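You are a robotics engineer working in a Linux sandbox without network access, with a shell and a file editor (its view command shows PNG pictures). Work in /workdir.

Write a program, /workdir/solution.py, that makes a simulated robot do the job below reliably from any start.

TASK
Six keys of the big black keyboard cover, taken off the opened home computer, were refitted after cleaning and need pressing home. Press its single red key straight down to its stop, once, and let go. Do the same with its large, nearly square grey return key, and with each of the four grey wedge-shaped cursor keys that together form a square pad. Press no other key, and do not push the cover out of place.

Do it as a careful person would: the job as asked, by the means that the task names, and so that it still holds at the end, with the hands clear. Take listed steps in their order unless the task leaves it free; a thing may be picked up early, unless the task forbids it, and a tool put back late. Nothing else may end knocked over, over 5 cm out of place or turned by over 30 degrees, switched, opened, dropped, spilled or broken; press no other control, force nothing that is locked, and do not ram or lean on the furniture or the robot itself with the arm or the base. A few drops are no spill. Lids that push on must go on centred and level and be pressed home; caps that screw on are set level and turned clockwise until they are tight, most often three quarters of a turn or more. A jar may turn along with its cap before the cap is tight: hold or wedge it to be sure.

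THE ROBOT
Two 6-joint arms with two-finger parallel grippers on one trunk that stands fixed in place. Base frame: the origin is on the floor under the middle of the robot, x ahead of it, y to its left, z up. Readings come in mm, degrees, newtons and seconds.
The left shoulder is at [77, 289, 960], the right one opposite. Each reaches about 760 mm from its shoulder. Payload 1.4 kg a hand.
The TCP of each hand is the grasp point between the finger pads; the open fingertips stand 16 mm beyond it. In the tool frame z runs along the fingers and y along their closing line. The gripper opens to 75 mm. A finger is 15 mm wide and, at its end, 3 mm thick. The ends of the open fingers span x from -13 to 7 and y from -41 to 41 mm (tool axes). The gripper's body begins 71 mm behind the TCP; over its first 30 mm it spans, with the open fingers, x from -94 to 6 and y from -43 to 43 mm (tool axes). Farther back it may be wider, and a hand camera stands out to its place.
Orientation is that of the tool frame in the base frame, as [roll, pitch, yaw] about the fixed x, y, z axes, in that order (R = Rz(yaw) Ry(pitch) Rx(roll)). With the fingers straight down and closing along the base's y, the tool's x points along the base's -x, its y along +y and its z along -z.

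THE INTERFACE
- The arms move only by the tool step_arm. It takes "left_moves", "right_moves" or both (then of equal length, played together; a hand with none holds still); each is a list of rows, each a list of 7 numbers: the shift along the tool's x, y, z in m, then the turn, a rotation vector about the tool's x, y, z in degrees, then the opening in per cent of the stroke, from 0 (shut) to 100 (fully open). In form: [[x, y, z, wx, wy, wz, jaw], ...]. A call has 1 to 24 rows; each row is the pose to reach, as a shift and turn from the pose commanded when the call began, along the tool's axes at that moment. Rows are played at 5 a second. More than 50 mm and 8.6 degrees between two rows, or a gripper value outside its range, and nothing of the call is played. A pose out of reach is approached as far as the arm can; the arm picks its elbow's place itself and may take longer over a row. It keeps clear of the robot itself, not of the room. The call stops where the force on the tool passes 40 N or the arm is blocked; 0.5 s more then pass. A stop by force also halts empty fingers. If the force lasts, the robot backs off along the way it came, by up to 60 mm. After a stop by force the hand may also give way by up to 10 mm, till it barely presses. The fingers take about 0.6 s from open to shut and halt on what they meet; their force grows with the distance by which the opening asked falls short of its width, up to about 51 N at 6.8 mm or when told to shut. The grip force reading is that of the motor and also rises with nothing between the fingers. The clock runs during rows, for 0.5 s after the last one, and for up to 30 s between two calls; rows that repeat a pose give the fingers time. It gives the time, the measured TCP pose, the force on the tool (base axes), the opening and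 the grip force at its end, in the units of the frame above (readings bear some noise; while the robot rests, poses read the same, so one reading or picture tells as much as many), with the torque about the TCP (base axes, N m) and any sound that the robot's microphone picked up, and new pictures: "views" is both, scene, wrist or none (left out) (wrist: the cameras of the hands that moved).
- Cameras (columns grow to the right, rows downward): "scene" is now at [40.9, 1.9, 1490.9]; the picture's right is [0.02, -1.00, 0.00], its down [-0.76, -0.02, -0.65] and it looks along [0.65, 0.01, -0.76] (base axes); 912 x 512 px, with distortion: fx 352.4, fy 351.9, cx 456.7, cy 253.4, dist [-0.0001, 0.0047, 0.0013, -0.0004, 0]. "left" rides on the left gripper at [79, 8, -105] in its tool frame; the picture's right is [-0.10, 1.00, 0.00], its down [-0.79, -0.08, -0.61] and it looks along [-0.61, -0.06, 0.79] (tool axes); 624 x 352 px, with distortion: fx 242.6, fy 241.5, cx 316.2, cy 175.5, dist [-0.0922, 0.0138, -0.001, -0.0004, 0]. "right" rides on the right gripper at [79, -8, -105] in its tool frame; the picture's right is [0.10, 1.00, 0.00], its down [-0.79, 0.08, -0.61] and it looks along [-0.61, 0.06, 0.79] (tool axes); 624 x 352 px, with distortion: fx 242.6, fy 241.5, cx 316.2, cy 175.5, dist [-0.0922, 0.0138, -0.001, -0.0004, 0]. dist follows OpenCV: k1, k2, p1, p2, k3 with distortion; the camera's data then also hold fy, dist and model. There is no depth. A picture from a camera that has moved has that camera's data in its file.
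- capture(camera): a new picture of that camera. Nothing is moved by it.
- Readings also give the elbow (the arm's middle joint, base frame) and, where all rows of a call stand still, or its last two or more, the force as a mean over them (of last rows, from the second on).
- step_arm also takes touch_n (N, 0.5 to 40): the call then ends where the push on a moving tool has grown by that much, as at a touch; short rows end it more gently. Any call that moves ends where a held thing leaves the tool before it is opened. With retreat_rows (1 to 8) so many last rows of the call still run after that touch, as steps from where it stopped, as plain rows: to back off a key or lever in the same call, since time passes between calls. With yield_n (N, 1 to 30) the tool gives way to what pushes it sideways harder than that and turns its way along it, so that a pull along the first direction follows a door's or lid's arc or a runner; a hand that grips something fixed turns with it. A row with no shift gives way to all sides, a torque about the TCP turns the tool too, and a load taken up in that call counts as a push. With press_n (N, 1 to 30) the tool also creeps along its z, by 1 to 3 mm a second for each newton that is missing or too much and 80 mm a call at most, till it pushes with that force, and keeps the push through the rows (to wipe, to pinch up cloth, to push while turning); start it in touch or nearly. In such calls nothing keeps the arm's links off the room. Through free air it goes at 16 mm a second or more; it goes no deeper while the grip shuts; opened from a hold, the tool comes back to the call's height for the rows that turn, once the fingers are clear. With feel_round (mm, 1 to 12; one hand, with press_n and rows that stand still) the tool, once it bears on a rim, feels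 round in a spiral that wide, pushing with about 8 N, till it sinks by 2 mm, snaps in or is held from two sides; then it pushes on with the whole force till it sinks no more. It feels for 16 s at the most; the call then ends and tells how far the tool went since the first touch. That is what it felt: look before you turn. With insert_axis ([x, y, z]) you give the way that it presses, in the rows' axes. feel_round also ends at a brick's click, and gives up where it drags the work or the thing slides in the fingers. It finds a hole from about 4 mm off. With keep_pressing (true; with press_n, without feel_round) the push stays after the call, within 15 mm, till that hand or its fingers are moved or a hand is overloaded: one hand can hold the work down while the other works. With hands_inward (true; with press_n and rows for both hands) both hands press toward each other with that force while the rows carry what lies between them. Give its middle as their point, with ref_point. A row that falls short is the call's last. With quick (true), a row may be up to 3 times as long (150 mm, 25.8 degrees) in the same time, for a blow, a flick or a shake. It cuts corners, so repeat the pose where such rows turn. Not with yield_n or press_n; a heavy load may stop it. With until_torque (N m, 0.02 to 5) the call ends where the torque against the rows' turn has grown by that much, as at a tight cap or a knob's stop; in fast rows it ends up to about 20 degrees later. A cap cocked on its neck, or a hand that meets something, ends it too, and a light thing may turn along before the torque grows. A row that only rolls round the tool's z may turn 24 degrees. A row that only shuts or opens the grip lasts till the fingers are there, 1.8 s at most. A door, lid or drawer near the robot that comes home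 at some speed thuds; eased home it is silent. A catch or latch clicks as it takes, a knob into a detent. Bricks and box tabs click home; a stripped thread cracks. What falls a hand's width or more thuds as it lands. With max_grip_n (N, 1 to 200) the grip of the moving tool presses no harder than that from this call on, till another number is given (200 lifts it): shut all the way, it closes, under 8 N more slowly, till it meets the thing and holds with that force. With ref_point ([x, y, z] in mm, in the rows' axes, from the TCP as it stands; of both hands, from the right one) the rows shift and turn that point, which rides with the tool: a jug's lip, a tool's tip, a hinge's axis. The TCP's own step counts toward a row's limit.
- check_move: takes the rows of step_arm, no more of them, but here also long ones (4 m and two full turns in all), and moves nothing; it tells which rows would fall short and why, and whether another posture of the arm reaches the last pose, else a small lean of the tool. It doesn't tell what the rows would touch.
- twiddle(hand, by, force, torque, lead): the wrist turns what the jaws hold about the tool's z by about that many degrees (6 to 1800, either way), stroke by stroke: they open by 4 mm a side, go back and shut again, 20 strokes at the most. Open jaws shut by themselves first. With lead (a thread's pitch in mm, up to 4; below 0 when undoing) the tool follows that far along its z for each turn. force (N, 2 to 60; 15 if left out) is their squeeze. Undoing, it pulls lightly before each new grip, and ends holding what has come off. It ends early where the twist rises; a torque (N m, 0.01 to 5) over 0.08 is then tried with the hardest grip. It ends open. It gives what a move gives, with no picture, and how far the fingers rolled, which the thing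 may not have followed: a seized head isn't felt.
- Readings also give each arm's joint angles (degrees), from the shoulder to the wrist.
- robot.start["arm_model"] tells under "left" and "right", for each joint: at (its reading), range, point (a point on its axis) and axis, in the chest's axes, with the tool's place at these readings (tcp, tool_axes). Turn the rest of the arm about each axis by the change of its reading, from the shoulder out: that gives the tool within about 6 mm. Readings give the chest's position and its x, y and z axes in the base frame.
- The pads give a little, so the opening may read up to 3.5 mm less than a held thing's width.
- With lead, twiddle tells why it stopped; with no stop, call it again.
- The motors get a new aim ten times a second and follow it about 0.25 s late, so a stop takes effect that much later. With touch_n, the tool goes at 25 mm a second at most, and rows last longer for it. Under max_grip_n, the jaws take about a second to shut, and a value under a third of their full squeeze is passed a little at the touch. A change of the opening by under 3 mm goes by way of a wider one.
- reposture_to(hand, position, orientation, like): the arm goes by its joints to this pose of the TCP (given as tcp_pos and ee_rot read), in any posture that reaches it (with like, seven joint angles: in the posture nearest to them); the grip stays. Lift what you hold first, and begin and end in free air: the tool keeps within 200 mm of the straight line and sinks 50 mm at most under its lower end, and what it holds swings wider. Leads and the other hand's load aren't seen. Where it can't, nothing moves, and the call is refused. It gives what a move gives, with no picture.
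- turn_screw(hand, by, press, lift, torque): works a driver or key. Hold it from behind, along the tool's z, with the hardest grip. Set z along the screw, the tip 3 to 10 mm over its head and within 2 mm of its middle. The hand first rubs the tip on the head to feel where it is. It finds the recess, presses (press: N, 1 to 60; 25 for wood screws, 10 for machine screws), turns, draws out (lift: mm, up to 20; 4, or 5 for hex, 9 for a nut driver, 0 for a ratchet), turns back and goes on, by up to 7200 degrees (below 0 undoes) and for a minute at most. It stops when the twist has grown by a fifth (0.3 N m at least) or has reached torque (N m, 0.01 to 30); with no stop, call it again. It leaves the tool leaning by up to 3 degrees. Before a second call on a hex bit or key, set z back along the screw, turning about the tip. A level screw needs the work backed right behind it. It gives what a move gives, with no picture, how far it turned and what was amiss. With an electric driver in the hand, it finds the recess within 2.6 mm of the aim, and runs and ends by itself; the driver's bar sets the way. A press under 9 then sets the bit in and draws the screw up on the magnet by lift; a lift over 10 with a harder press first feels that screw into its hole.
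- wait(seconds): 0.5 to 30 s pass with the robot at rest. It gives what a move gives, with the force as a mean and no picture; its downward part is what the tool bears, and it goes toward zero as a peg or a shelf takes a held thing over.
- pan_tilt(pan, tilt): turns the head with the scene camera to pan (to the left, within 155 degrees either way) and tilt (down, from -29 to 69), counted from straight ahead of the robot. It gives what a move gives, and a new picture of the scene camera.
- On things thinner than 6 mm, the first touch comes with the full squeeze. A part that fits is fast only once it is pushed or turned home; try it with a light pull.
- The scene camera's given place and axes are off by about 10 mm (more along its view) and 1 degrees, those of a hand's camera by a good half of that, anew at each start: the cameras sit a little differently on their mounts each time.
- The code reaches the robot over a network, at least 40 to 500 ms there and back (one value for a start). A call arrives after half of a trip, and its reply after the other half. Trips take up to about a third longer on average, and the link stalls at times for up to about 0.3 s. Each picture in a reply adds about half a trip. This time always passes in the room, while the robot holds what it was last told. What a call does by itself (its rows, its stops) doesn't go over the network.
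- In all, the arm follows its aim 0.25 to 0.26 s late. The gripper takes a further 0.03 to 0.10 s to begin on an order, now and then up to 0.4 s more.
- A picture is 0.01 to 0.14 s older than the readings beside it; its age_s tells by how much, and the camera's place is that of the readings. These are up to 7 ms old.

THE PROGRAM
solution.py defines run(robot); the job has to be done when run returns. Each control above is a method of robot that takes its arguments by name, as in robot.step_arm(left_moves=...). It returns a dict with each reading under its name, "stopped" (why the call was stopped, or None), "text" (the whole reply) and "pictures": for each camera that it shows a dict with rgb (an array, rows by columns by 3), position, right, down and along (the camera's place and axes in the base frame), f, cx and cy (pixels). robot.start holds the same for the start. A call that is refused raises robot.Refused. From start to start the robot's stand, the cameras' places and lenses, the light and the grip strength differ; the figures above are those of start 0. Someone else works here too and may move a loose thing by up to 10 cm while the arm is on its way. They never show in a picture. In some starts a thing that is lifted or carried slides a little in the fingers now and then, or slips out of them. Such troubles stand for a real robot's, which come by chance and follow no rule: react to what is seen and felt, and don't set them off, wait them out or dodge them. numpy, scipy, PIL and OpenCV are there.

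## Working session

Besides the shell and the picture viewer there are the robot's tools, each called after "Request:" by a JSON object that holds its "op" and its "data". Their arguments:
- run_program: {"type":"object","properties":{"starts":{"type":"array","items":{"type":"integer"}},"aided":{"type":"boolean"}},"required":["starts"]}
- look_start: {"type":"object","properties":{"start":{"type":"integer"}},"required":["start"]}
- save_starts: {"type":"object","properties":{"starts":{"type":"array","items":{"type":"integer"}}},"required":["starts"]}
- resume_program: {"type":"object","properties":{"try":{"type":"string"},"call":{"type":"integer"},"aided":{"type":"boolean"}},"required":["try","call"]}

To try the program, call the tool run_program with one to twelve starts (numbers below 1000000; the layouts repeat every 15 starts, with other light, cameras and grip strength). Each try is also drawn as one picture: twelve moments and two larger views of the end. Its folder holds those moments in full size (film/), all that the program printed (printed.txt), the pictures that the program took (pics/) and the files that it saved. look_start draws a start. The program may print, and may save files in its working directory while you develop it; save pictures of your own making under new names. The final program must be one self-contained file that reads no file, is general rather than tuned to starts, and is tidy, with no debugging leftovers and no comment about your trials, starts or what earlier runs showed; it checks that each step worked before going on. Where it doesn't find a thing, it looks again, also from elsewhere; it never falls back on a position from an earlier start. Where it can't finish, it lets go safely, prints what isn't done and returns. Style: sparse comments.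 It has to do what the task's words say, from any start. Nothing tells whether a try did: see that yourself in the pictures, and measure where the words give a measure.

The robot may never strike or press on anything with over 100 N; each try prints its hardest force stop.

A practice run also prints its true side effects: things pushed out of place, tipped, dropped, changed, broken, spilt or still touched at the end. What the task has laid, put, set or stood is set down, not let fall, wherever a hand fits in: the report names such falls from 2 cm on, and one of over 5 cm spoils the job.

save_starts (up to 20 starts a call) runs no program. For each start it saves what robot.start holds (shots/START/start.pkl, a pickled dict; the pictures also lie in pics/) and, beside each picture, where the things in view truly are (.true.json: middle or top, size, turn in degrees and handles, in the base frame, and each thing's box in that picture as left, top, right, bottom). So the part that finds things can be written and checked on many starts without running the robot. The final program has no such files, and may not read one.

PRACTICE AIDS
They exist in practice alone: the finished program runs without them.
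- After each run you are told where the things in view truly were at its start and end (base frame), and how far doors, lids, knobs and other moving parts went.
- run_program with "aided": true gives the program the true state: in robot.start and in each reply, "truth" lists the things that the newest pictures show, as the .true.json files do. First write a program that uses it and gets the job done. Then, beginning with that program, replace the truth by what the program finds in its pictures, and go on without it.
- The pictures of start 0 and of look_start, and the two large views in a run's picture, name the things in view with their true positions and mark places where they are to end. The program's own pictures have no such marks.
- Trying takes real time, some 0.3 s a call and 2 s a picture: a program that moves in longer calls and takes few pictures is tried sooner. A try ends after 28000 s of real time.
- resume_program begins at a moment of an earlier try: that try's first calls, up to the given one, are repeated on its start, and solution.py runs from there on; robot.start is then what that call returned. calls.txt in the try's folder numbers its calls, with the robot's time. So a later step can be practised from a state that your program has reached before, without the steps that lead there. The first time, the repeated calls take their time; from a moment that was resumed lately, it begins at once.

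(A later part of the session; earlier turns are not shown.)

```bash
cd /workdir; ls; echo; cat kin.py; echo ------; cat dev.py; echo ------; cat vis.py; echo -----; cat solution.py
```

```text
__pycache__
dev.py
kb.pkl
kin.py
par.pkl
pics
runs
sheet.py
shots
solution.py
start0
t1.py
t2.py
t3.py
t4.py
t5.py
t6.py
t7.py
t8.py
t9.py
v
views.pkl
vis.py

import numpy as np
from scipy.spatial.transform import Rotation as Rot
from scipy.optimize import least_squares
def rv(v): return Rot.from_rotvec(v).as_matrix()
class Arm:
    def __init__(s,start,hand):
        m=start['arm_model'][hand]
        s.at=np.array(m['at']);s.rng=np.array(m['range']);s.pt=np.array(m['point']);s.ax=np.array(m['axis'])
        s.tcp=np.array(m['tcp']);s.R0=Rot.from_matrix(np.array(m['tool_axes']).T).as_matrix()
        s.chest=np.array(start['chest position'])
    def fk(s,q):
        R=np.eye(3);t=np.zeros(3)
        for a,p,d in zip(s.ax,s.pt,np.radians(np.array(q)-s.at)):
            if not a.any(): continue
            r=rv(a/np.linalg.norm(a)*d)
            t=t+R@(p-r@p);R=R@r
        return R@s.tcp+t+s.chest,R@s.R0
------
import numpy as np, pickle, os, sys
from scipy.spatial.transform import Rotation as Rot
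from scipy.optimize import least_squares
from kin import *
np.set_printoptions(precision=1,suppress=True,linewidth=200)
N=np.array([.13,.14,-.98]);N/=np.linalg.norm(N)
def plan(A,P,j7,n=N,j4=38):
    def f(x):
        q=[x[0],x[1],0,x[2],x[3],x[4],j7];p,R=A.fk(q)
        return np.r_[p+16*R[:,2]-P,(R[:,2]-n)*3]
    x=least_squares(f,[30,40,100,40,90],bounds=([-148,-88,j4,-88,2],[173,118,170,88,178])).x
    q=[x[0],x[1],0,x[2],x[3],x[4],j7]
    return (q,)+A.fk(q)
def eul(R): return list(Rot.from_matrix(R).as_euler('xyz',degrees=True))
class Log:
    def __init__(s,robot): s.robot=robot;s.log=[('start',{},robot.start)];s.hand='right'
    def __call__(s,tag,fn,**kw):
        r=getattr(s.robot,fn)(**kw);h=s.hand
        s.log.append((tag,kw,r))
        if 'clock' in r and h+'_tcp_pos' in r: print(len(s.log)-1,tag,r['clock'],r['stopped'],r[h+'_tcp_pos'],r[h+'_ee_rot'],r[h+'_ft_force'],r.get(h+'_mean force'),r[h+'_joint angles'],r[h+'_gripper_width'])
        return r
    def save(s): pickle.dump(s.log,open('log.pkl','wb'))
def plan(A,P,j7,n=N,j4=38):
    def f(x):
        q=[x[0],x[1],0,x[2],x[3],x[4],j7];p,R=A.fk(q)
        return np.r_[p+16*R[:,2]-P,(R[:,2]-n)*3]
    x=least_squares(f,[30,40,100,40,90],bounds=([-148,-88,j4,-88,2],[173,118,170,80,178])).x
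    q=[x[0],x[1],0,x[2],x[3],x[4],j7]
    return (q,)+A.fk(q)
def rows(p0,R0,p1,R1,n,hold=0,jaw=0):
    d=R0.T@(p1-p0)/1000;w=Rot.from_matrix(R0.T@R1).as_rotvec(degrees=True)
    return [[*map(float,d*min(1,(i+1)/n)),*map(float,w*min(1,(i+1)/n)),jaw] for i in range(n+hold)]
------
import numpy as np,cv2
from scipy.spatial.transform import Rotation as Rot
def rv(v): return Rot.from_rotvec(v).as_matrix()
PAR=dict(H=9.,taper=2.,hc=4.,Hc=10.,kw=13.6,kh=13.6,du=0.,dv=0.,pu=0.,pv=0.,vi=10.5,vo=30.,vwi=8.5,vwo=22.5,ui=11.5,uo=29.,uwi=7.,uwo=26.,Hp=9.,pr=31.,prv=32.,
  wr=-46.,wv=1.,wh=133.,red_u=-54.6,red_v=56.5,red_w=23.,fp=28.4,ret_u=-63.2,ret_w=27.,ret_h=33.,back_u=-54.5,back_w=23.,sh_u=-87.3,sh_w=37.,sel_u=-58.8,gr_u=-82.5,sel_w=18.5,lv=.7,arr=20.,
  s_grey=110.,s_side=75.,s_pad=160.,s_pside=90.,s_dark=45.,s_dside=18.,s_well=32.,s_case=75.,s_word=170.,s_letter=120.,s_red=125.,s_rside=85.,s_pwell=50.,s_dome=85.)
def rect(u,v,a,b,w): return np.array([[u-a/2,v-b/2,w],[u+a/2,v-b/2,w],[u+a/2,v+b/2,w],[u-a/2,v+b/2,w]])
def model(P):
    g=type('P',(),P)
    rows=[20.6,1.5,-17.55,-36.65,-55.8]
    keys=[(g.red_u,g.red_v,g.red_w,g.kh,'r'),(g.ret_u,-8.,g.ret_w,g.ret_h,'g'),(g.back_u,rows[0],g.back_w,g.kh,'g'),(g.sh_u,rows[3],g.sh_w,g.kh,'g'),(g.sel_u,rows[4],g.sel_w,g.kh,'g'),(g.gr_u,rows[4],g.sel_w,g.kh,'g'),
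      (-171,rows[4],147,g.kh,'s'),(-258.8,rows[4],18.5,g.kh,'g'),(-282.7,rows[4],18.5,g.kh,'g'),(-316,rows[0],32.5,g.kh,'g'),(-325.4,rows[1],28,g.kh,'g'),(-325.4,rows[2],28,g.kh,'g'),(-320.7,rows[3],37.5,g.kh,'g'),(-56.3,rows[3],g.kw,g.kh,'d')]
    keys+=[(g.red_u-g.fp*i,g.red_v,g.red_w,g.kh,'g') for i in(1,2,3)]+[(-320.2+30.5*i,g.red_v,25,g.kh,'g') for i in range(5)]
    for v,u0,n in zip(rows,(-287.7,-299.3,-299.3,-289.7),(12,12,12,10)): keys+=[(u0+19.07*i+g.du,v+g.dv,g.kw,g.kh,'d') for i in range(n)]
    flat=[(rect(u,5,50,146,-g.Hc),g.s_case) for u in range(-330,21,50)]+[(rect(g.wr-24.75-49.5*i,g.wv,49.5,g.wh,-g.Hc),g.s_well) for i in range(6)]
    o=np.array([g.pu,g.pv,0])
    a,b,c=g.pr,g.prv,3
    flat.append((np.array([[a-c,-b],[a,c-b],[a,b-c],[a-c,b],[c-a,b],[-a,b-c],[-a,c-b],[c-a,-b]])@np.eye(2,3)+o+[0,0,-g.Hp],g.s_pwell))
    t=np.arange(12)*np.pi/6;flat.append((np.c_[7*np.cos(t),7*np.sin(t),0*t-g.hc-2]+o,g.s_dome))
    blocks=[]
    for u,v,a,b,k in keys:
        top,side={'r':(g.s_red,g.s_rside),'g':(g.s_grey,g.s_side),'s':(g.s_grey,g.s_side),'d':(g.s_dark,g.s_dside)}[k]
        mark=[] if k=='s' else [(rect(u,v,3,4,0),g.s_letter)] if k=='d' else [(rect(u,v+g.lv,16 if b>20 else 10,2.6,0),g.s_word)]
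        blocks.append((rect(u,v,a,b,0),rect(u,v,a+2*g.taper,b+2*g.taper,-g.H),top,side,mark))
    for i in range(4):
        i0,o0,wi,wo=(g.vi,g.vo,g.vwi,g.vwo) if i%2==0 else (g.ui,g.uo,g.uwi,g.uwo)
        r=rv([0,0,-i*np.pi/2]);f=lambda pts,w:np.c_[pts,np.full(len(pts),w)]@r.T+o
        q=[[-wi,i0],[wi,i0],[wo,o0],[-wo,o0]]
        m=g.arr
        blocks.append((f(q,-g.hc),f(q,-g.Hp),g.s_pad,g.s_pside,[(f([[-5,m-3],[5,m-3],[0,m+4]],-g.hc),240),(f([[-2,m-1],[2,m-1],[0,m+1.8]],-g.hc),g.s_pad)]))
    return flat,blocks
class View:
    def __init__(s,p):
        s.K=np.array([[p['f'],0,p['cx']],[0,p['fy'],p['cy']],[0,0,1]])
        s.size=p['rgb'].shape[1::-1]
        m=cv2.initUndistortRectifyMap(s.K,np.array(p['dist']),None,s.K,s.size,cv2.CV_32FC1)
        s.rgb=cv2.remap(p['rgb'],*m,cv2.INTER_CUBIC,borderMode=cv2.BORDER_REPLICATE)
        s.grey=cv2.cvtColor(s.rgb,cv2.COLOR_RGB2GRAY).astype('f4')
        s.R=Rot.from_matrix(np.array([p['right'],p['down'],p['along']]).T).as_matrix();s.pos=np.array(p['position'])
        s.free=np.ones(s.grey.shape,'u1')
    def px(s,X):
        x=X@s.K.T;return x[...,:2]/np.maximum(x[...,2:],1)
def render(M,V,R,t,ss=3):
    im=np.zeros((V.size[1]*ss,V.size[0]*ss),'u1');eye=-R.T@t
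    def fill(q,c):
        X=q@R.T+t
        if X[:,2].min()>15: cv2.fillConvexPoly(im,np.round(((V.px(X)+.5)*ss-.5)*16).astype('i4'),float(c),cv2.LINE_8,4)
    for q,c in M[0]: fill(q,c)
    for top,foot,ct,cs,marks in sorted(M[1],key=lambda b:-np.linalg.norm(b[0].mean(0)-eye)):
        for i in range(4): fill(np.array([top[i-1],top[i],foot[i],foot[i-1]]),cs)
        fill(top,ct)
        for q,c in marks: fill(q,c)
    return cv2.resize(im,V.size,interpolation=cv2.INTER_AREA).astype('f4')
def blur(a,s): return cv2.GaussianBlur(a,(0,0),s)
def flatten(a,m,s):
    w=blur(m,s)+1e-4;a=blur(a*m,s)/w
    w=blur(m,3*s+2)+1e-4;a=a-blur(a*m,3*s+2)/w
    return a/np.sqrt(blur(a*a*m,3*s+4)/(blur(m,3*s+4)+1e-4)+25)
def plane(V,R,t,w=-3):
    y,x=np.mgrid[:V.size[1],:V.size[0]]
    ray=np.dstack([(x-V.K[0,2])/V.K[0,0],(y-V.K[1,2])/V.K[1,1],np.ones(x.shape)])
    d=ray@R[:,2];z=(w+t@R[:,2])/np.minimum(d,-1e-3)
    X=ray*z[...,None];B=(X-t)@R
    m=(d<-.25)&(B[...,0]>-342)&(B[...,0]<38)&(abs(B[...,1]-2)<66)&(V.free>0)
    return X,B,m
def jac(V,X,gx,gy,c):
    g=np.c_[gx*V.K[0,0],gy*V.K[1,1],-(gx*V.K[0,0]*X[:,0]+gy*V.K[1,1]*X[:,1])/X[:,2]]/X[:,2:]
    return np.c_[np.cross(X-c,g),g]
def align(M,V,R,t,sigmas):
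    for s in sigmas:
        X,B,m=plane(V,R,t);mf=m.astype('f4')
        if m.sum()<500: return R,t,0
        T=flatten(render(M,V,R,t),mf,np.hypot(s,.6));I=flatten(V.grey,mf,s)
        gy,gx=np.gradient((T+I)/2);c=X[m].mean(0)
        J=jac(V,X[m],gx[m],gy[m],c);r=(T-I)[m];w=1/(1+blur((T-I)**2*mf,2*s)[m]/.3)
        d=np.linalg.solve(J.T@(J*w[:,None]),J.T@(r*w))
        Q=rv(d[:3]);R=Q@R;t=Q@(t-c)+c+d[3:]
    return R,t,np.corrcoef(T[m],I[m])[0,1]
def maskfinger(V,tip):
    cv2.fillPoly(V.free,[np.int32(np.array([[-7,-5],[7,-5],[35,35],[95,110],[150,135],[150,300],[-170,300],[-170,135],[-100,120],[-40,35]])+tip)],0)
-----
import sys; sys.path.insert(0,'/workdir')
from dev import *
def run(robot):
    L=Log(robot);S=robot.start
    try:
        A=Arm(S,'right');B=Arm(S,'left')
        L('left','reposture_to',hand='left',position=[270,450,1020],orientation=[180,0,180])
        q=[35,0,0,100,-10,90,0];p,R=A.fk(q)
        L('go','reposture_to',hand='right',position=list(p),orientation=eul(R),like=q)
        L('shut','step_arm',right_moves=[[0,0,0,0,0,0,0]]*3,left_moves=[[0,0,0,0,0,0,100]]*3)
        q=[9.7,16.6,0,63.2,35.8,31.4,34.2];p,R=B.fk(q);p=p-R[:,2]*10
        L('go','reposture_to',hand='left',position=list(p),orientation=eul(R),like=q)
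        L('side','step_arm',left_moves=[[0,0,0,0,0,0,100]]*3,right_moves=[[0,0,0,0,0,0,0]]*3,views='both')
    finally: L.save()
```

View /workdir/start0/pics/000_scene.png

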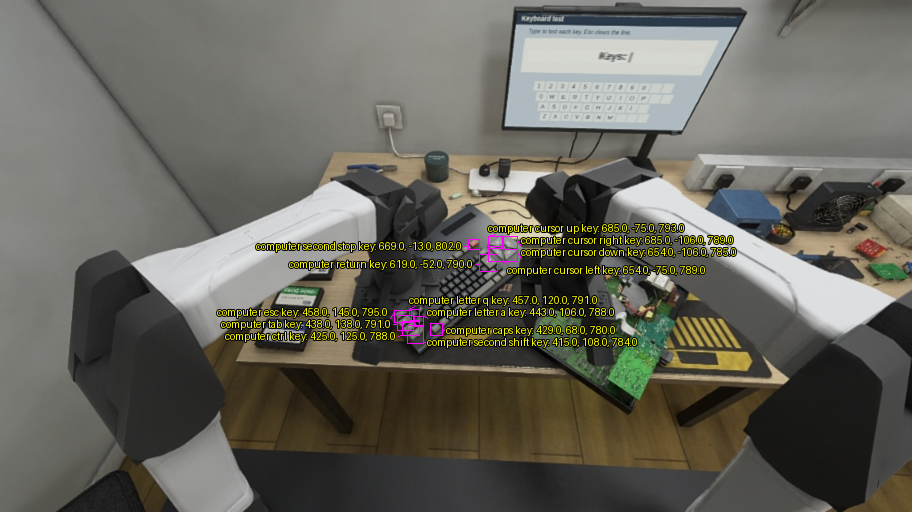

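```bash
cd /workdir; ls runs runs/*/ | head -120; ls v | head -50; cat sheet.py; cat t9.py; cat t7.py
```

```text
runs:
002_start0
003_start1
004_start1
005_start1
005_start2
006_start1

runs/002_start0/:
calls.txt
film
film.png
log.pkl
pics
printed.txt
solution.py

runs/003_start1/:
calls.txt
film
film.png
log.pkl
pics
printed.txt
solution.py

runs/004_start1/:
calls.txt
film
film.png
log.pkl
pics
printed.txt
solution.py

runs/005_start1/:
calls.txt
film
film.png
log.pkl
pics
printed.txt
solution.py

runs/005_start2/:
calls.txt
film
film.png
log.pkl
pics
printed.txt
solution.py

runs/006_start1/:
calls.txt
film
film.png
log.pkl
pics
printed.txt
solution.py
a.png
b.png
big10.png
big13.png
big3.png
big7.png
big8.png
big9.png
rect7.png
rect9.png
sheet.png
import pickle,json,numpy as np,cv2
ims=[]
for i in range(20):
    s=pickle.load(open(f'shots/{i}/start.pkl','rb'))
    T={}
    for c in ('scene','left','right'):
        for t in json.load(open(f'shots/{i}/pics/000_{c}.true.json'))['things']: T[t['name']]=t
    print(i,s['left_tcp_pos'],s['right_tcp_pos'],s['head pan, tilt'],s['chest position'])
    for n,t in T.items():
        if any(k in n for k in('stop','return','cursor','esc')) or 'key' not in n: print('    ',n,t['centre'],t.get('axis'),t.get('shut_open'))
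    im=s['pictures']['scene']['rgb'] if 'pictures' in s else s['scene']['rgb']
    im=im[130:430,250:700].copy()
    cv2.putText(im,str(i),(5,20),0,.7,(255,255,0),2)
    ims.append(im)
cv2.imwrite('v/sheet.png',np.vstack([np.hstack(ims[r*4:r*4+4]) for r in range(5)])[...,::-1])
import pickle
from dev import *
np.set_printoptions(precision=2)
L=pickle.load(open('runs/004_start1/log.pkl','rb'));S=L[0][2]
A={h:Arm(S,h) for h in('left','right')};cmd={}
idx=[0,1,3,4,5,6]
def ik(A,p,R,q0):
    def f(x):
        q=np.zeros(7);q[idx]=x;a,b=A.fk(q);return np.r_[a-p,Rot.from_matrix(b@R.T).as_rotvec()*200]
    return least_squares(f,np.array(q0)[idx]).x
def Jac(A,q):
    p0,R0=A.fk(q);J=[]
    for i in idx:
        d=np.array(q,float);d[i]+=.01;p,R=A.fk(d);J.append(np.r_[(p-p0)/1000,Rot.from_matrix(R@R0.T).as_rotvec()]/np.radians(.01))
    return np.array(J).T
h='left'
for i,(t,k,r) in enumerate(L[1:],1):
    if 'hand' in k: h=k['hand'];cmd[h]=(np.array(k['position'],float),Rot.from_euler('xyz',k['orientation'],degrees=True).as_matrix())
    for hh in A:
        if hh+'_moves' in k:
            h=hh;row=np.array(k[h+'_moves'][-1]);p,R=cmd[h];cmd[h]=(p+R@row[:3]*1000,R@rv(np.radians(row[3:6])))
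    q=np.array(r[h+'_joint angles']);qc=ik(A[h],*cmd[h],q)
    F=np.r_[r.get(h+'_mean force',r[h+'_ft_force']),r[h+'_moment']]
    print(i,t[:22].ljust(22),h[0],'qc',qc.round(1),'err',q[idx]-qc,'tau',Jac(A[h],q).T@F,'dp',(np.array(r[h+'_tcp_pos'])-cmd[h][0]).round(1))
import pickle
from vis import *
np.set_printoptions(precision=2,suppress=True,linewidth=200)
out=[]
for i in range(20):
    S=pickle.load(open(f'shots/{i}/start.pkl','rb'))
    for h in('right',):
        p=(S['pictures'] if 'pictures' in S else S)[h];V=View(p)
        Rt=Rot.from_euler('xyz',S[h+'_ee_rot'],degrees=True).as_matrix();pt=np.array(S[h+'_tcp_pos'])
        print(i,h,Rt.T@(V.pos-pt),Rot.from_matrix(Rt.T@V.R).as_euler('xyz',degrees=True),p['f'],p['cx'],p['cy'],p['dist'],S[h+'_gripper_width'])
        tips=V.px((np.array([[0,-39,16],[0,39,16]])@Rt.T+pt-V.pos)@V.R)
        im=cv2.resize(V.rgb[110:230,200:430],None,fx=2,fy=2,interpolation=cv2.INTER_CUBIC)
        for x in tips: cv2.circle(im,tuple(np.int32((x-[200,110])*2)),2,(255,0,0),-1)
        out.append(im)
cv2.imwrite('v/b.png',np.vstack([np.hstack(out[r*4:r*4+4]) for r in range(5)])[...,::-1])
```

```bash
cd /workdir; cat runs/004_start1/printed.txt | cut -c1-220 | head -70; python -c "
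import pickle;print(pickle.load(open('par.pkl','rb')));print(pickle.load(open('kb.pkl','rb')))"
```

```text
1 left 1.5 None [312.6, -113.4, 981.5] [179.5, 0.0, -179.9] [-0.7, -0.6, -0.2] None [31.9, 17.0, 0.0, 84.7, 78.0, 89.5, 31.8] 74.9
2 right 3.0 None [273.0, -451.9, 1019.0] [-179.8, 0.0, 180.0] [2.2, 0.0, 1.2] None [-30.5, 6.3, 0.0, 89.1, 84.5, 90.2, -30.5] 74.9
3 scene 4.2 None [272.7, -452.2, 1019.0] [-179.8, -0.1, 179.9] [3.0, -0.9, 1.3] None [-30.5, 6.2, 0.0, 89.1, 84.6, 90.2, -30.4] 74.9
4 up 5.7 None [397.8, 186.7, 953.0] [169.9, 4.2, 156.6] [-5.9, 1.9, -2.2] None [23.2, 24.5, 0.0, 80.8, 70.5, 100.1, -0.1] 75.1
5 view 7.9 None [407.7, 195.5, 888.4] [169.8, 4.5, 158.6] [0.2, -0.2, 1.6] [-0.1, -0.52, 1.45] [21.4, 27.9, 0.0, 90.7, 56.9, 100.2, 0.0] 0.0
6 up 9.3 None [398.2, 189.3, 945.7] [169.8, 3.0, 157.1] [-0.1, -0.1, -1.4] None [22.8, 25.7, 0.0, 80.9, 70.4, 100.2, -0.1] 0.0
7 up 10.6 None [447.9, 139.9, 953.2] [169.6, 4.3, 153.4] [-8.3, 5.6, -2.4] None [26.5, 41.4, 0.0, 54.3, 80.0, 100.4, 0.0] 0.0
8 view 12.8 None [456.8, 146.9, 886.8] [169.6, 3.7, 154.9] [-1.5, 0.9, 0.8] [-1.7, 0.41, 0.44] [25.1, 43.5, 0.0, 65.9, 66.9, 100.4, 0.0] 0.0
9 up 14.2 None [447.6, 139.2, 943.0] [169.5, 3.1, 153.4] [-5.4, 3.9, -3.4] None [26.7, 42.7, 0.0, 54.5, 79.7, 100.5, 0.0] 0.0
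10 up 15.6 None [489.8, 111.5, 945.6] [-178.5, 12.5, -142.1] [-11.9, 5.7, -4.5] None [22.7, 46.6, 0.0, 45.9, 80.0, 100.1, 59.8] 0.0
11 view 17.8 None [501.2, 119.2, 883.0] [179.5, 11.4, -141.0] [-1.0, -0.1, 1.8] [0.33, -0.85, 2.07] [21.3, 50.6, 0.0, 53.0, 71.1, 100.1, 59.9] 0.0
12 up 19.2 None [490.9, 114.2, 935.5] [-179.5, 11.8, -141.8] [-7.7, 3.3, -3.8] None [22.3, 47.9, 0.0, 45.8, 79.9, 100.1, 59.9] 0.0
13 up 20.4 None [532.6, 59.1, 942.7] [-167.0, 14.7, -132.8] [10.0, -4.8, 3.8] None [25.7, 52.0, 0.0, 38.3, 72.7, 99.8, 69.8] 0.0
14 view 22.6 None [540.9, 64.0, 877.6] [-171.4, 13.4, -132.8] [-7.2, 3.1, -0.8] [-7.46, 3.21, -0.68] [24.8, 59.1, 0.0, 39.0, 69.4, 99.9, 70.0] 0.0
15 up 24.0 None [532.3, 58.2, 931.9] [-168.0, 14.1, -133.0] [8.8, -3.5, 0.4] None [25.7, 53.4, 0.0, 38.0, 72.8, 99.6, 69.9] 0.0
16 up 25.1 None [565.3, 25.1, 940.7] [-157.8, 17.0, -131.6] [-10.3, 5.9, -2.7] None [27.3, 54.2, 0.0, 37.5, 62.3, 99.8, 70.1] 0.0
17 view 27.3 None [575.1, 30.5, 872.4] [-162.0, 16.0, -131.9] [-1.7, -0.1, 0.8] [-0.67, 0.19, 0.71] [26.4, 61.7, 0.0, 37.6, 58.9, 99.8, 70.1] 0.0
18 up 28.8 None [566.6, 24.3, 923.8] [-158.8, 16.8, -132.0] [8.2, -3.9, 0.8] None [27.3, 55.5, 0.0, 38.6, 60.7, 99.7, 69.9] 0.0
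19 up 30.0 None [606.3, -1.8, 945.5] [-146.6, 20.2, -128.3] [2.2, -2.4, 2.5] None [28.0, 56.2, 0.0, 37.7, 48.9, 100.7, 70.0] 0.0
20 view 32.2 None [615.4, 4.5, 872.0] [-150.9, 19.3, -128.9] [-7.2, 3.9, 0.2] [-9.98, 4.57, -0.36] [27.1, 63.4, 0.0, 38.6, 45.0, 100.5, 70.0] 0.0
21 up 33.9 None [606.4, -2.9, 924.7] [-148.2, 19.9, -129.0] [13.3, -5.8, 1.4] None [28.1, 58.0, 0.0, 38.2, 48.1, 100.6, 69.9] 0.0
22 up 36.0 None [601.3, 45.1, 932.8] [157.2, -14.7, 53.2] [-3.0, 2.2, -3.4] None [32.6, 57.7, 0.0, 37.9, 60.1, 101.8, -99.8] 0.0
23 view 38.1 None [610.1, 52.1, 881.7] [159.8, -14.2, 53.3] [-1.9, 0.7, 0.4] [-2.33, 0.76, 0.94] [31.4, 62.7, 0.0, 38.9, 56.6, 101.4, -100.0] 0.0
24 up 39.8 None [600.3, 43.9, 932.6] [157.5, -14.7, 52.7] [-5.1, 2.8, -2.3] None [32.7, 57.8, 0.0, 37.6, 60.6, 101.7, -100.1] 0.0
25 up 41.0 None [542.2, 62.8, 929.8] [172.5, -13.1, 47.3] [7.7, -5.9, 1.0] None [34.3, 55.7, 0.0, 37.8, 76.9, 101.7, -100.2] 0.0
26 view 43.1 None [548.7, 71.8, 872.6] [176.4, -12.1, 47.9] [-5.6, 4.0, -0.9] [-7.49, 4.9, -1.01] [33.0, 61.7, 0.0, 38.8, 73.9, 101.3, -100.1] 0.0
27 up 44.5 None [540.5, 64.7, 930.1] [172.8, -12.9, 47.4] [7.4, -5.4, 0.9] None [34.2, 55.4, 0.0, 38.3, 77.2, 101.6, -100.1] 0.0
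28 left 46.1 None [273.2, 452.5, 1019.3] [179.4, 0.1, 179.8] [4.2, 2.1, 2.8] None [-30.4, 6.1, 0.0, 89.2, 84.3, 90.5, -30.6] 0.0
29 up 47.9 None [585.6, 16.9, 942.1] [-152.0, -5.4, -41.5] [-12.9, -7.9, -3.4] None [34.5, 56.0, 0.0, 38.2, 57.4, 88.2, -104.9] 74.9
30 view 50.0 None [598.8, 19.7, 871.5] [-154.2, -4.8, -41.6] [-8.0, -5.9, -0.7] [-3.58, -2.66, -0.25] [34.0, 63.7, 0.0, 38.7, 51.5, 88.0, -105.0] 0.0
31 up 51.4 None [589.4, 11.1, 923.7] [-153.9, -4.9, -41.8] [12.9, 9.0, 1.3] None [33.9, 58.8, 0.0, 36.2, 58.5, 88.1, -105.0] 0.0
32 up 52.6 None [562.9, 41.1, 922.1] [-155.3, -5.1, -38.1] [-2.2, -1.8, -0.1] None [37.8, 57.9, 0.0, 37.8, 59.1, 88.6, -104.9] 0.0
33 view 54.8 None [569.7, 48.7, 862.6] [-156.8, -4.6, -37.8] [-4.6, -3.6, 0.8] [-5.71, -4.55, -0.05] [37.9, 64.1, 0.0, 38.7, 53.6, 88.5, -104.9] 0.0
34 up 56.3 None [563.6, 41.5, 916.6] [-155.7, -5.0, -38.1] [11.0, 9.1, 2.1] None [37.8, 58.8, 0.0, 37.1, 59.3, 88.6, -104.9] 0.0
35 up 57.4 None [541.1, 74.2, 919.0] [-155.4, -5.6, -34.5] [8.8, 8.0, 1.3] None [41.7, 58.7, 0.0, 37.1, 59.0, 89.2, -104.9] 0.0
36 view 59.5 None [550.4, 84.6, 865.2] [-155.6, -5.5, -34.3] [-2.7, -2.3, 1.3] [-3.18, -3.33, 0.21] [41.8, 64.3, 0.0, 38.5, 52.2, 89.2, -104.9] 0.0
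37 up 61.0 None [540.7, 75.2, 916.3] [-155.6, -5.7, -34.4] [8.0, 6.7, 0.0] None [41.8, 59.0, 0.0, 37.0, 58.9, 89.4, -104.9] 0.0
38 up 62.2 None [482.3, 116.3, 934.4] [-157.6, -6.3, -27.5] [-7.0, -7.8, -4.4] None [48.9, 55.5, 0.0, 38.9, 62.4, 90.5, -105.0] 0.0
39 view 64.4 None [490.8, 126.5, 877.2] [-159.3, -5.9, -27.4] [-4.4, -4.5, -0.8] [-5.07, -5.51, -0.42] [48.9, 62.6, 0.0, 37.7, 58.2, 90.6, -104.9] 0.0
40 up 65.8 None [481.4, 115.5, 929.8] [-158.7, -6.2, -27.4] [-2.8, -3.7, -2.7] None [48.9, 56.8, 0.0, 37.0, 64.1, 90.7, -105.0] 0.0
41 up 66.9 None [432.6, 164.7, 934.6] [-157.6, -7.7, -21.1] [3.1, 5.5, 0.7] None [56.0, 56.1, 0.0, 38.3, 62.1, 92.1, -104.9] 0.0
42 view 69.1 None [441.5, 174.7, 879.5] [-158.5, -7.4, -21.2] [-4.6, -5.1, -0.5] [-5.84, -7.77, -0.51] [55.8, 62.0, 0.0, 39.2, 56.2, 91.9, -104.9] 0.0
43 up 70.6 None [433.8, 163.2, 930.8] [-157.8, -7.8, -21.3] [2.4, 4.0, -1.0] None [55.8, 56.2, 0.0, 38.8, 61.7, 92.2, -104.9] 0.0
44 up 72.8 None [586.9, 11.1, 935.3] [147.1, 7.9, 134.7] [-8.9, -3.8, -1.8] None [25.6, 57.2, 0.0, 37.8, 51.4, 86.1, 69.8] 0.0
45 view 74.9 None [595.7, 20.1, 867.6] [148.9, 7.4, 135.2] [-6.8, -3.6, 0.3] [-7.59, -3.9, -0.01] [26.1, 64.3, 0.0, 38.8, 45.3, 86.3, 69.9] 0.0
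46 up 76.4 None [586.8, 13.0, 920.4] [148.4, 7.3, 134.8] [12.8, 7.6, 1.2] None [25.8, 59.6, 0.0, 36.0, 52.3, 86.0, 70.0] 0.0
47 up 78.2 None [584.9, 34.5, 932.6] [-147.5, 19.7, -78.3] [7.8, 5.3, 0.2] None [35.3, 57.7, 0.0, 37.6, 47.3, 87.4, -59.7] 0.0
48 view 80.4 None [593.4, 44.3, 878.9] [-148.1, 19.2, -78.1] [-5.4, -4.6, 0.0] [-7.46, -5.83, -0.29] [35.6, 63.0, 0.0, 39.3, 41.0, 87.5, -59.9] 0.0
49 up 81.8 None [584.9, 35.6, 930.2] [-147.3, 19.4, -78.1] [-4.1, -3.0, -3.5] None [35.5, 57.8, 0.0, 37.9, 46.9, 87.6, -59.9] 0.0
50 view 84.0 None [595.5, 44.3, 880.4] [-147.4, 19.5, -77.9] [-0.7, -0.5, 0.8] [-1.85, -1.06, 1.3] [35.5, 62.8, 0.0, 39.8, 40.1, 87.5, -60.0] 0.0
51 wait 85.1 None [595.5, 44.3, 880.3] [-147.4, 19.5, -77.9] [-1.7, -1.0, 1.5] [-0.99, -0.55, 1.13] [35.5, 62.8, 0.0, 39.8, 40.1, 87.5, -60.0] 0.0
52 wait 86.1 None [595.4, 44.3, 880.2] [-147.5, 19.5, -77.9] [-1.6, -0.9, 1.0] [-1.1, -0.63, 0.9] [35.5, 62.8, 0.0, 39.8, 40.1, 87.5, -60.0] 0.0
53 wait 87.2 None [595.4, 44.3, 880.1] [-147.5, 19.4, -77.9] [-0.2, -0.2, 1.5] [-0.99, -0.7, 1.35] [35.5, 62.8, 0.0, 39.8, 40.1, 87.5, -60.0] 0.0
54 wait 88.3 None [595.4, 44.3, 880.1] [-147.5, 19.4, -77.9] [-1.0, -1.2, 1.4] [-0.85, -0.89, 0.85] [35.5, 62.8, 0.0, 39.8, 40.1, 87.5, -60.0] 0.0
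55 wait 89.3 None [595.4, 44.3, 880.0] [-147.5, 19.4, -77.9] [-0.7, 0.0, 1.7] [-1.26, -0.56, 0.85] [35.5, 62.8, 0.0, 39.8, 40.1, 87.5, -60.0] 0.0
56 wait 90.4 None [595.4, 44.3, 879.9] [-147.5, 19.4, -77.9] [-1.2, -0.5, 1.6] [-1.07, -0.81, 0.75] [35.5, 62.8, 0.0, 39.8, 40.1, 87.5, -60.0] 0.0
57 wait 91.4 None [595.4, 44.4, 879.5] [-147.5, 19.4, -77.9] [-1.5, -1.3, 1.0] [-1.12, -0.69, 0.91] [35.5, 62.8, 0.0, 39.8, 40.1, 87.5, -60.0] 0.0
58 wait 92.5 None [595.4, 44.4, 879.4] [-147.5, 19.4, -77.9] [-0.5, -1.1, 1.3] [-1.09, -0.52, 1.09] [35.5, 62.8, 0.0, 39.8, 40.1, 87.5, -60.0] 0.0
59 wait 93.5 None [595.4, 44.4, 879.4] [-147.5, 19.4, -77.9] [-1.3, -0.3, 1.1] [-1.01, -0.93, 1.22] [35.5, 62.8, 0.0, 39.8, 40.1, 87.5, -60.0] 0.0
60 wait 94.6 None [595.3, 44.3, 879.3] [-147.5, 19.4, -77.9] [-0.5, -1.2, 0.9] [-1.17, -0.76, 0.91] [35.5, 62.8, 0.0, 39.8, 40.1, 87.5, -60.0] 0.0
61 wait 95.7 None [595.3, 44.3, 879.2] [-147.5, 19.4, -77.9] [-1.7, -1.2, 0.7] [-1.14, -0.71, 0.65] [35.5, 62.9, 0.0, 39.8, 40.1, 87.5, -60.0] 0.0
62 wait 96.7 None [595.3, 44.3, 879.1] [-147.5, 19.4, -77.9] [-1.4, -0.5, 0.1] [-1.11, -0.74, 0.78] [35.5, 62.9, 0.0, 39.8, 40.1, 87.5, -60.0] 0.0
63 step [ 0.3  0.3 -2. ] 97.7 None [595.6, 44.9, 879.2] [-147.4, 19.5, -77.9] [-1.1, -0.6, 0.1] None [35.5, 62.9, 0.0, 39.8, 39.9, 87.5, -60.0] 0.0
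64 step [ 0.3  0.3 -2. ] 98.7 None [595.4, 45.2, 874.9] [-147.7, 19.4, -77.9] [-6.7, -4.7, -0.6] None [35.6, 63.4, 0.0, 39.7, 39.9, 87.5, -60.0] 0.0
65 step [ 0.3  0.3 -2. ] 99.7 None [596.4, 46.0, 875.0] [-147.3, 19.5, -77.8] [2.1, 0.9, 1.0] None [35.6, 63.4, 0.0, 39.8, 39.4, 87.5, -60.0] 0.0
66 step [ 0.3  0.3 -2. ] 100.8 None [596.4, 45.9, 874.6] [-147.4, 19.5, -77.8] [-3.6, -1.8, 0.4] None [35.6, 63.5, 0.0, 39.8, 39.4, 87.5, -60.0] 0.0
67 step [ 0.3  0.3 -2. ] 101.8 None [596.9, 46.4, 872.6] [-147.4, 19.5, -77.8] [-1.1, 0.1, 1.1] None [35.6, 63.7, 0.0, 39.8, 39.1, 87.5, -60.0] 0.0
68 step [ 0.3  0.3 -2. ] 102.8 None [596.3, 46.7, 868.4] [-147.7, 19.4, -77.9] [-6.5, -4.3, 0.3] None [35.6, 64.1, 0.0, 39.9, 39.0, 87.5, -60.0] 0.0
69 step [ 0.3  0.3 -2. ] 103.9 None [597.4, 47.5, 867.8] [-147.3, 19.5, -77.8] [-9.5, -8.0, -0.2] None [35.7, 64.2, 0.0, 40.0, 38.4, 87.5, -60.0] 0.0
70 step [ 0.3  0.3 -2. ] 104.8 None [597.4, 47.9, 867.0] [-147.3, 19.5, -77.8] [-4.8, -3.4, -0.3] None [35.7, 64.3, 0.0, 40.0, 38.3, 87.5, -60.0] 0.0
{'H': 8.32, 'taper': 1.77, 'hc': 4.35, 'Hc': 8.81, 'kw': 13.89, 'kh': 13.56, 'du': 0.0, 'dv': 0.0, 'pu': 0.14, 'pv': -0.71, 'vi': 9.79, 'vo': 30.83, 'vwi': 7.95, 'vwo': 22.77, 'ui': 11.26, 'uo': 28.62, 'uwi': 6.57, 'uwo': 26.39, 'Hp': 8.67, 'pr': 31.92, 'prv': 33.63, 'wr': -44.88, 'wv': 0.2, 'wh': 132.76, 'red_u': -53.8, 'red_v': 56.5, 'red_w': 23.34, 'fp': 28.64, 'ret_u': -62.8, 'ret_w': 27.15, 'ret_h': 32.61, 'back_u': -53.81, 'back_w': 23.38, 'sh_u': -87.32, 'sh_w': 37.64, 'sel_u': -58.7, 'gr_u': -82.47, 'sel_w': 18.42, 'lv': 1.11, 'arr': 21.13, 's_grey': 110.0, 's_side': 70.41, 's_pad': 148.46, 's_pside': -0.65, 's_dark': 78.99, 's_dside': 56.21, 's_well': 63.4, 's_case': 81.4, 's_word': 139.55, 's_letter': 104.42, 's_red': 114.22, 's_rside': 70.28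, 's_pwell': 41.61, 's_dome': 102.46}
(array([669.5875, -90.475 , 789.    ]), array([[ 0.71389228,  0.68718128, -0.13468367],
       [-0.70025553,  0.70056343, -0.1373065 ],
       [-0.        ,  0.19233504,  0.98132932]]), {'second stop': array([-54.6717088 ,  56.37278825,   2.19858665]), 'return': array([-63.05635743,  -7.61627005,   2.5117721 ]), 'cursor up': array([ 0.16641054, 22.20174073, -0.27531296]), 'cursor right': array([21.80430637, -0.21500941,  0.04214064]), 'cursor down': array([-6.46660995e-03, -2.21165122e+01,  2.58608644e-01]), 'cursor left': array([-21.9642503 ,   0.12978086,  -0.02543632]), 'second shift': array([-320.73126816,  -36.86511285,    2.1302257 ]), 'ctrl': array([-325.49668929,  -17.31438158,    2.37449572]), 'tab': array([-325.31941146,    1.30330479,    1.78261139]), 'letter a': array([-299.19717643,  -17.9333548 ,    2.49581099]), 'letter z': array([-289.71338366,  -37.06611167,    2.16962034]), 'caps': array([-282.72655502,  -56.03645227,    1.81159701]), 'letter q': array([-299.15085853,    1.74960739,    1.69513858]), 'esc': array([-315.94335446,   20.72021458,    2.05310967]), 'letter s': array([-280.24395926,  -17.74261034,    2.45842615]), 'letter x': array([-270.52220239,  -36.64630678,    2.08734094]), 'code': array([-258.78607869,  -56.16386831,    1.83656984]), 'function one': array([-319.844879  ,   56.80032408,    2.11479203]), 'space': array([-170.99524099,  -55.70589732,    1.7468101 ]), 'graph': array([-82.60418425, -55.84840926,   1.77474164]), 'comma': array([-156.67648502,  -37.0296974 ,    2.16248335]), 'select': array([-58.56367142, -56.07590579,   1.81932968]), 'stop': array([-137.57867115,  -36.51648406,    2.06189641]), 'letter c': array([-252.13828082,  -36.82027472,    2.12143768]), 'letter d': array([-261.1461454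 ,  -17.22939699,    2.35783921]), 'function two': array([-290.14777491,   56.51929895,    2.16987138]), 'slash': array([-117.78060176,  -36.70383414,    2.09861598]), 'letter b': array([-213.24239756,  -36.49441145,    2.05757031]), 'letter v': array([-232.34021143,  -37.0076248 ,    2.15815724]), 'letter n': array([-194.85847599,  -36.66837939,    2.09166705]), 'letter m': array([-175.06040659,  -36.85572947,    2.12838661]), 'letter w': array([-280.76693695,    1.57563946,    1.72923532]), 'letter e': array([-260.96886756,    1.38828937,    1.76595489]), 'one': array([-287.66039819,   20.4525716 ,    2.10556619]), 'two': array([-268.56258433,   20.96578495,    2.00497925]), 'three': array([-249.47840722,   20.09125359,    2.17638249]), 'letter r': array([-242.58494599,    1.21432144,    1.80005163]), 'letter y': array([-203.68906273,    1.5401847 ,    1.73618426]), 'letter t': array([-223.48713212,    1.72753479,    1.69946469]), 'five': array([-211.99667178,   20.430499  ,    2.10989229]), 'letter h': array([-204.58023285,  -17.76468294,    2.46275226]), 'four': array([-230.38059336,   20.60446693,    2.07579555]), 'letter g': array([-222.96415443,  -17.59071501,    2.42865552]), 'six': array([-192.19860239,   20.24314891,    2.14661186]), 'letter u': array([-185.30514115,    1.36621677,    1.770281  ]), 'letter j': array([-185.48241899,  -17.2514696 ,    2.36216532]), 'letter i': array([-166.20732729,    1.87943011,    1.66969406]), 'eight': array([-154.71686695,   20.58239433,    2.08012166]), 'seven': array([-173.10078853,   20.75636226,    2.04602492]), 'letter o': array([-147.12315019,    1.00489875,    1.8410973 ]), 'nine': array([-134.91879756,   20.39504424,    2.11684123]), 'letter k': array([-165.6843496 ,  -17.43881968,    2.39888489]), 'letter l': array([-147.30042802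,  -17.61278761,    2.43298163]), 'letter p': array([-128.02533632,    1.5181121 ,    1.74051036]), 'close-bracket': array([-89.84334535,   1.15679408,   1.81132667]), 'open-bracket': array([-108.5773947 ,    1.68104373,    1.70857668]), 'minus': array([-97.43706212,  20.73428966,   2.05035103]), 'backslash': array([-90.02062319, -17.46089228,   2.40321099]), 'equals': array([-77.63899273,  20.54693957,   2.08707059]), 'apostrophe': array([-108.76149091,  -17.63051499,    2.43645609]), 'zero': array([-116.53487598,   20.22107631,    2.15093797]), 'shift': array([-87.36960539, -36.29767798,   2.01901165]), 'semicolon': array([-128.20261416,  -17.09957427,    2.33239469]), 'back': array([-54.29873542,  21.02000647,   1.99435214]), 'tilde': array([-56.25835349, -36.59208526,   2.07671383]), 'del': array([-82.95466507,  56.64043122,   2.14613013]), 'ins': array([-111.23762135,   56.9080742 ,    2.09367361]), 'letter f': array([-242.76222382,  -17.40336492,    2.39193595])})
```

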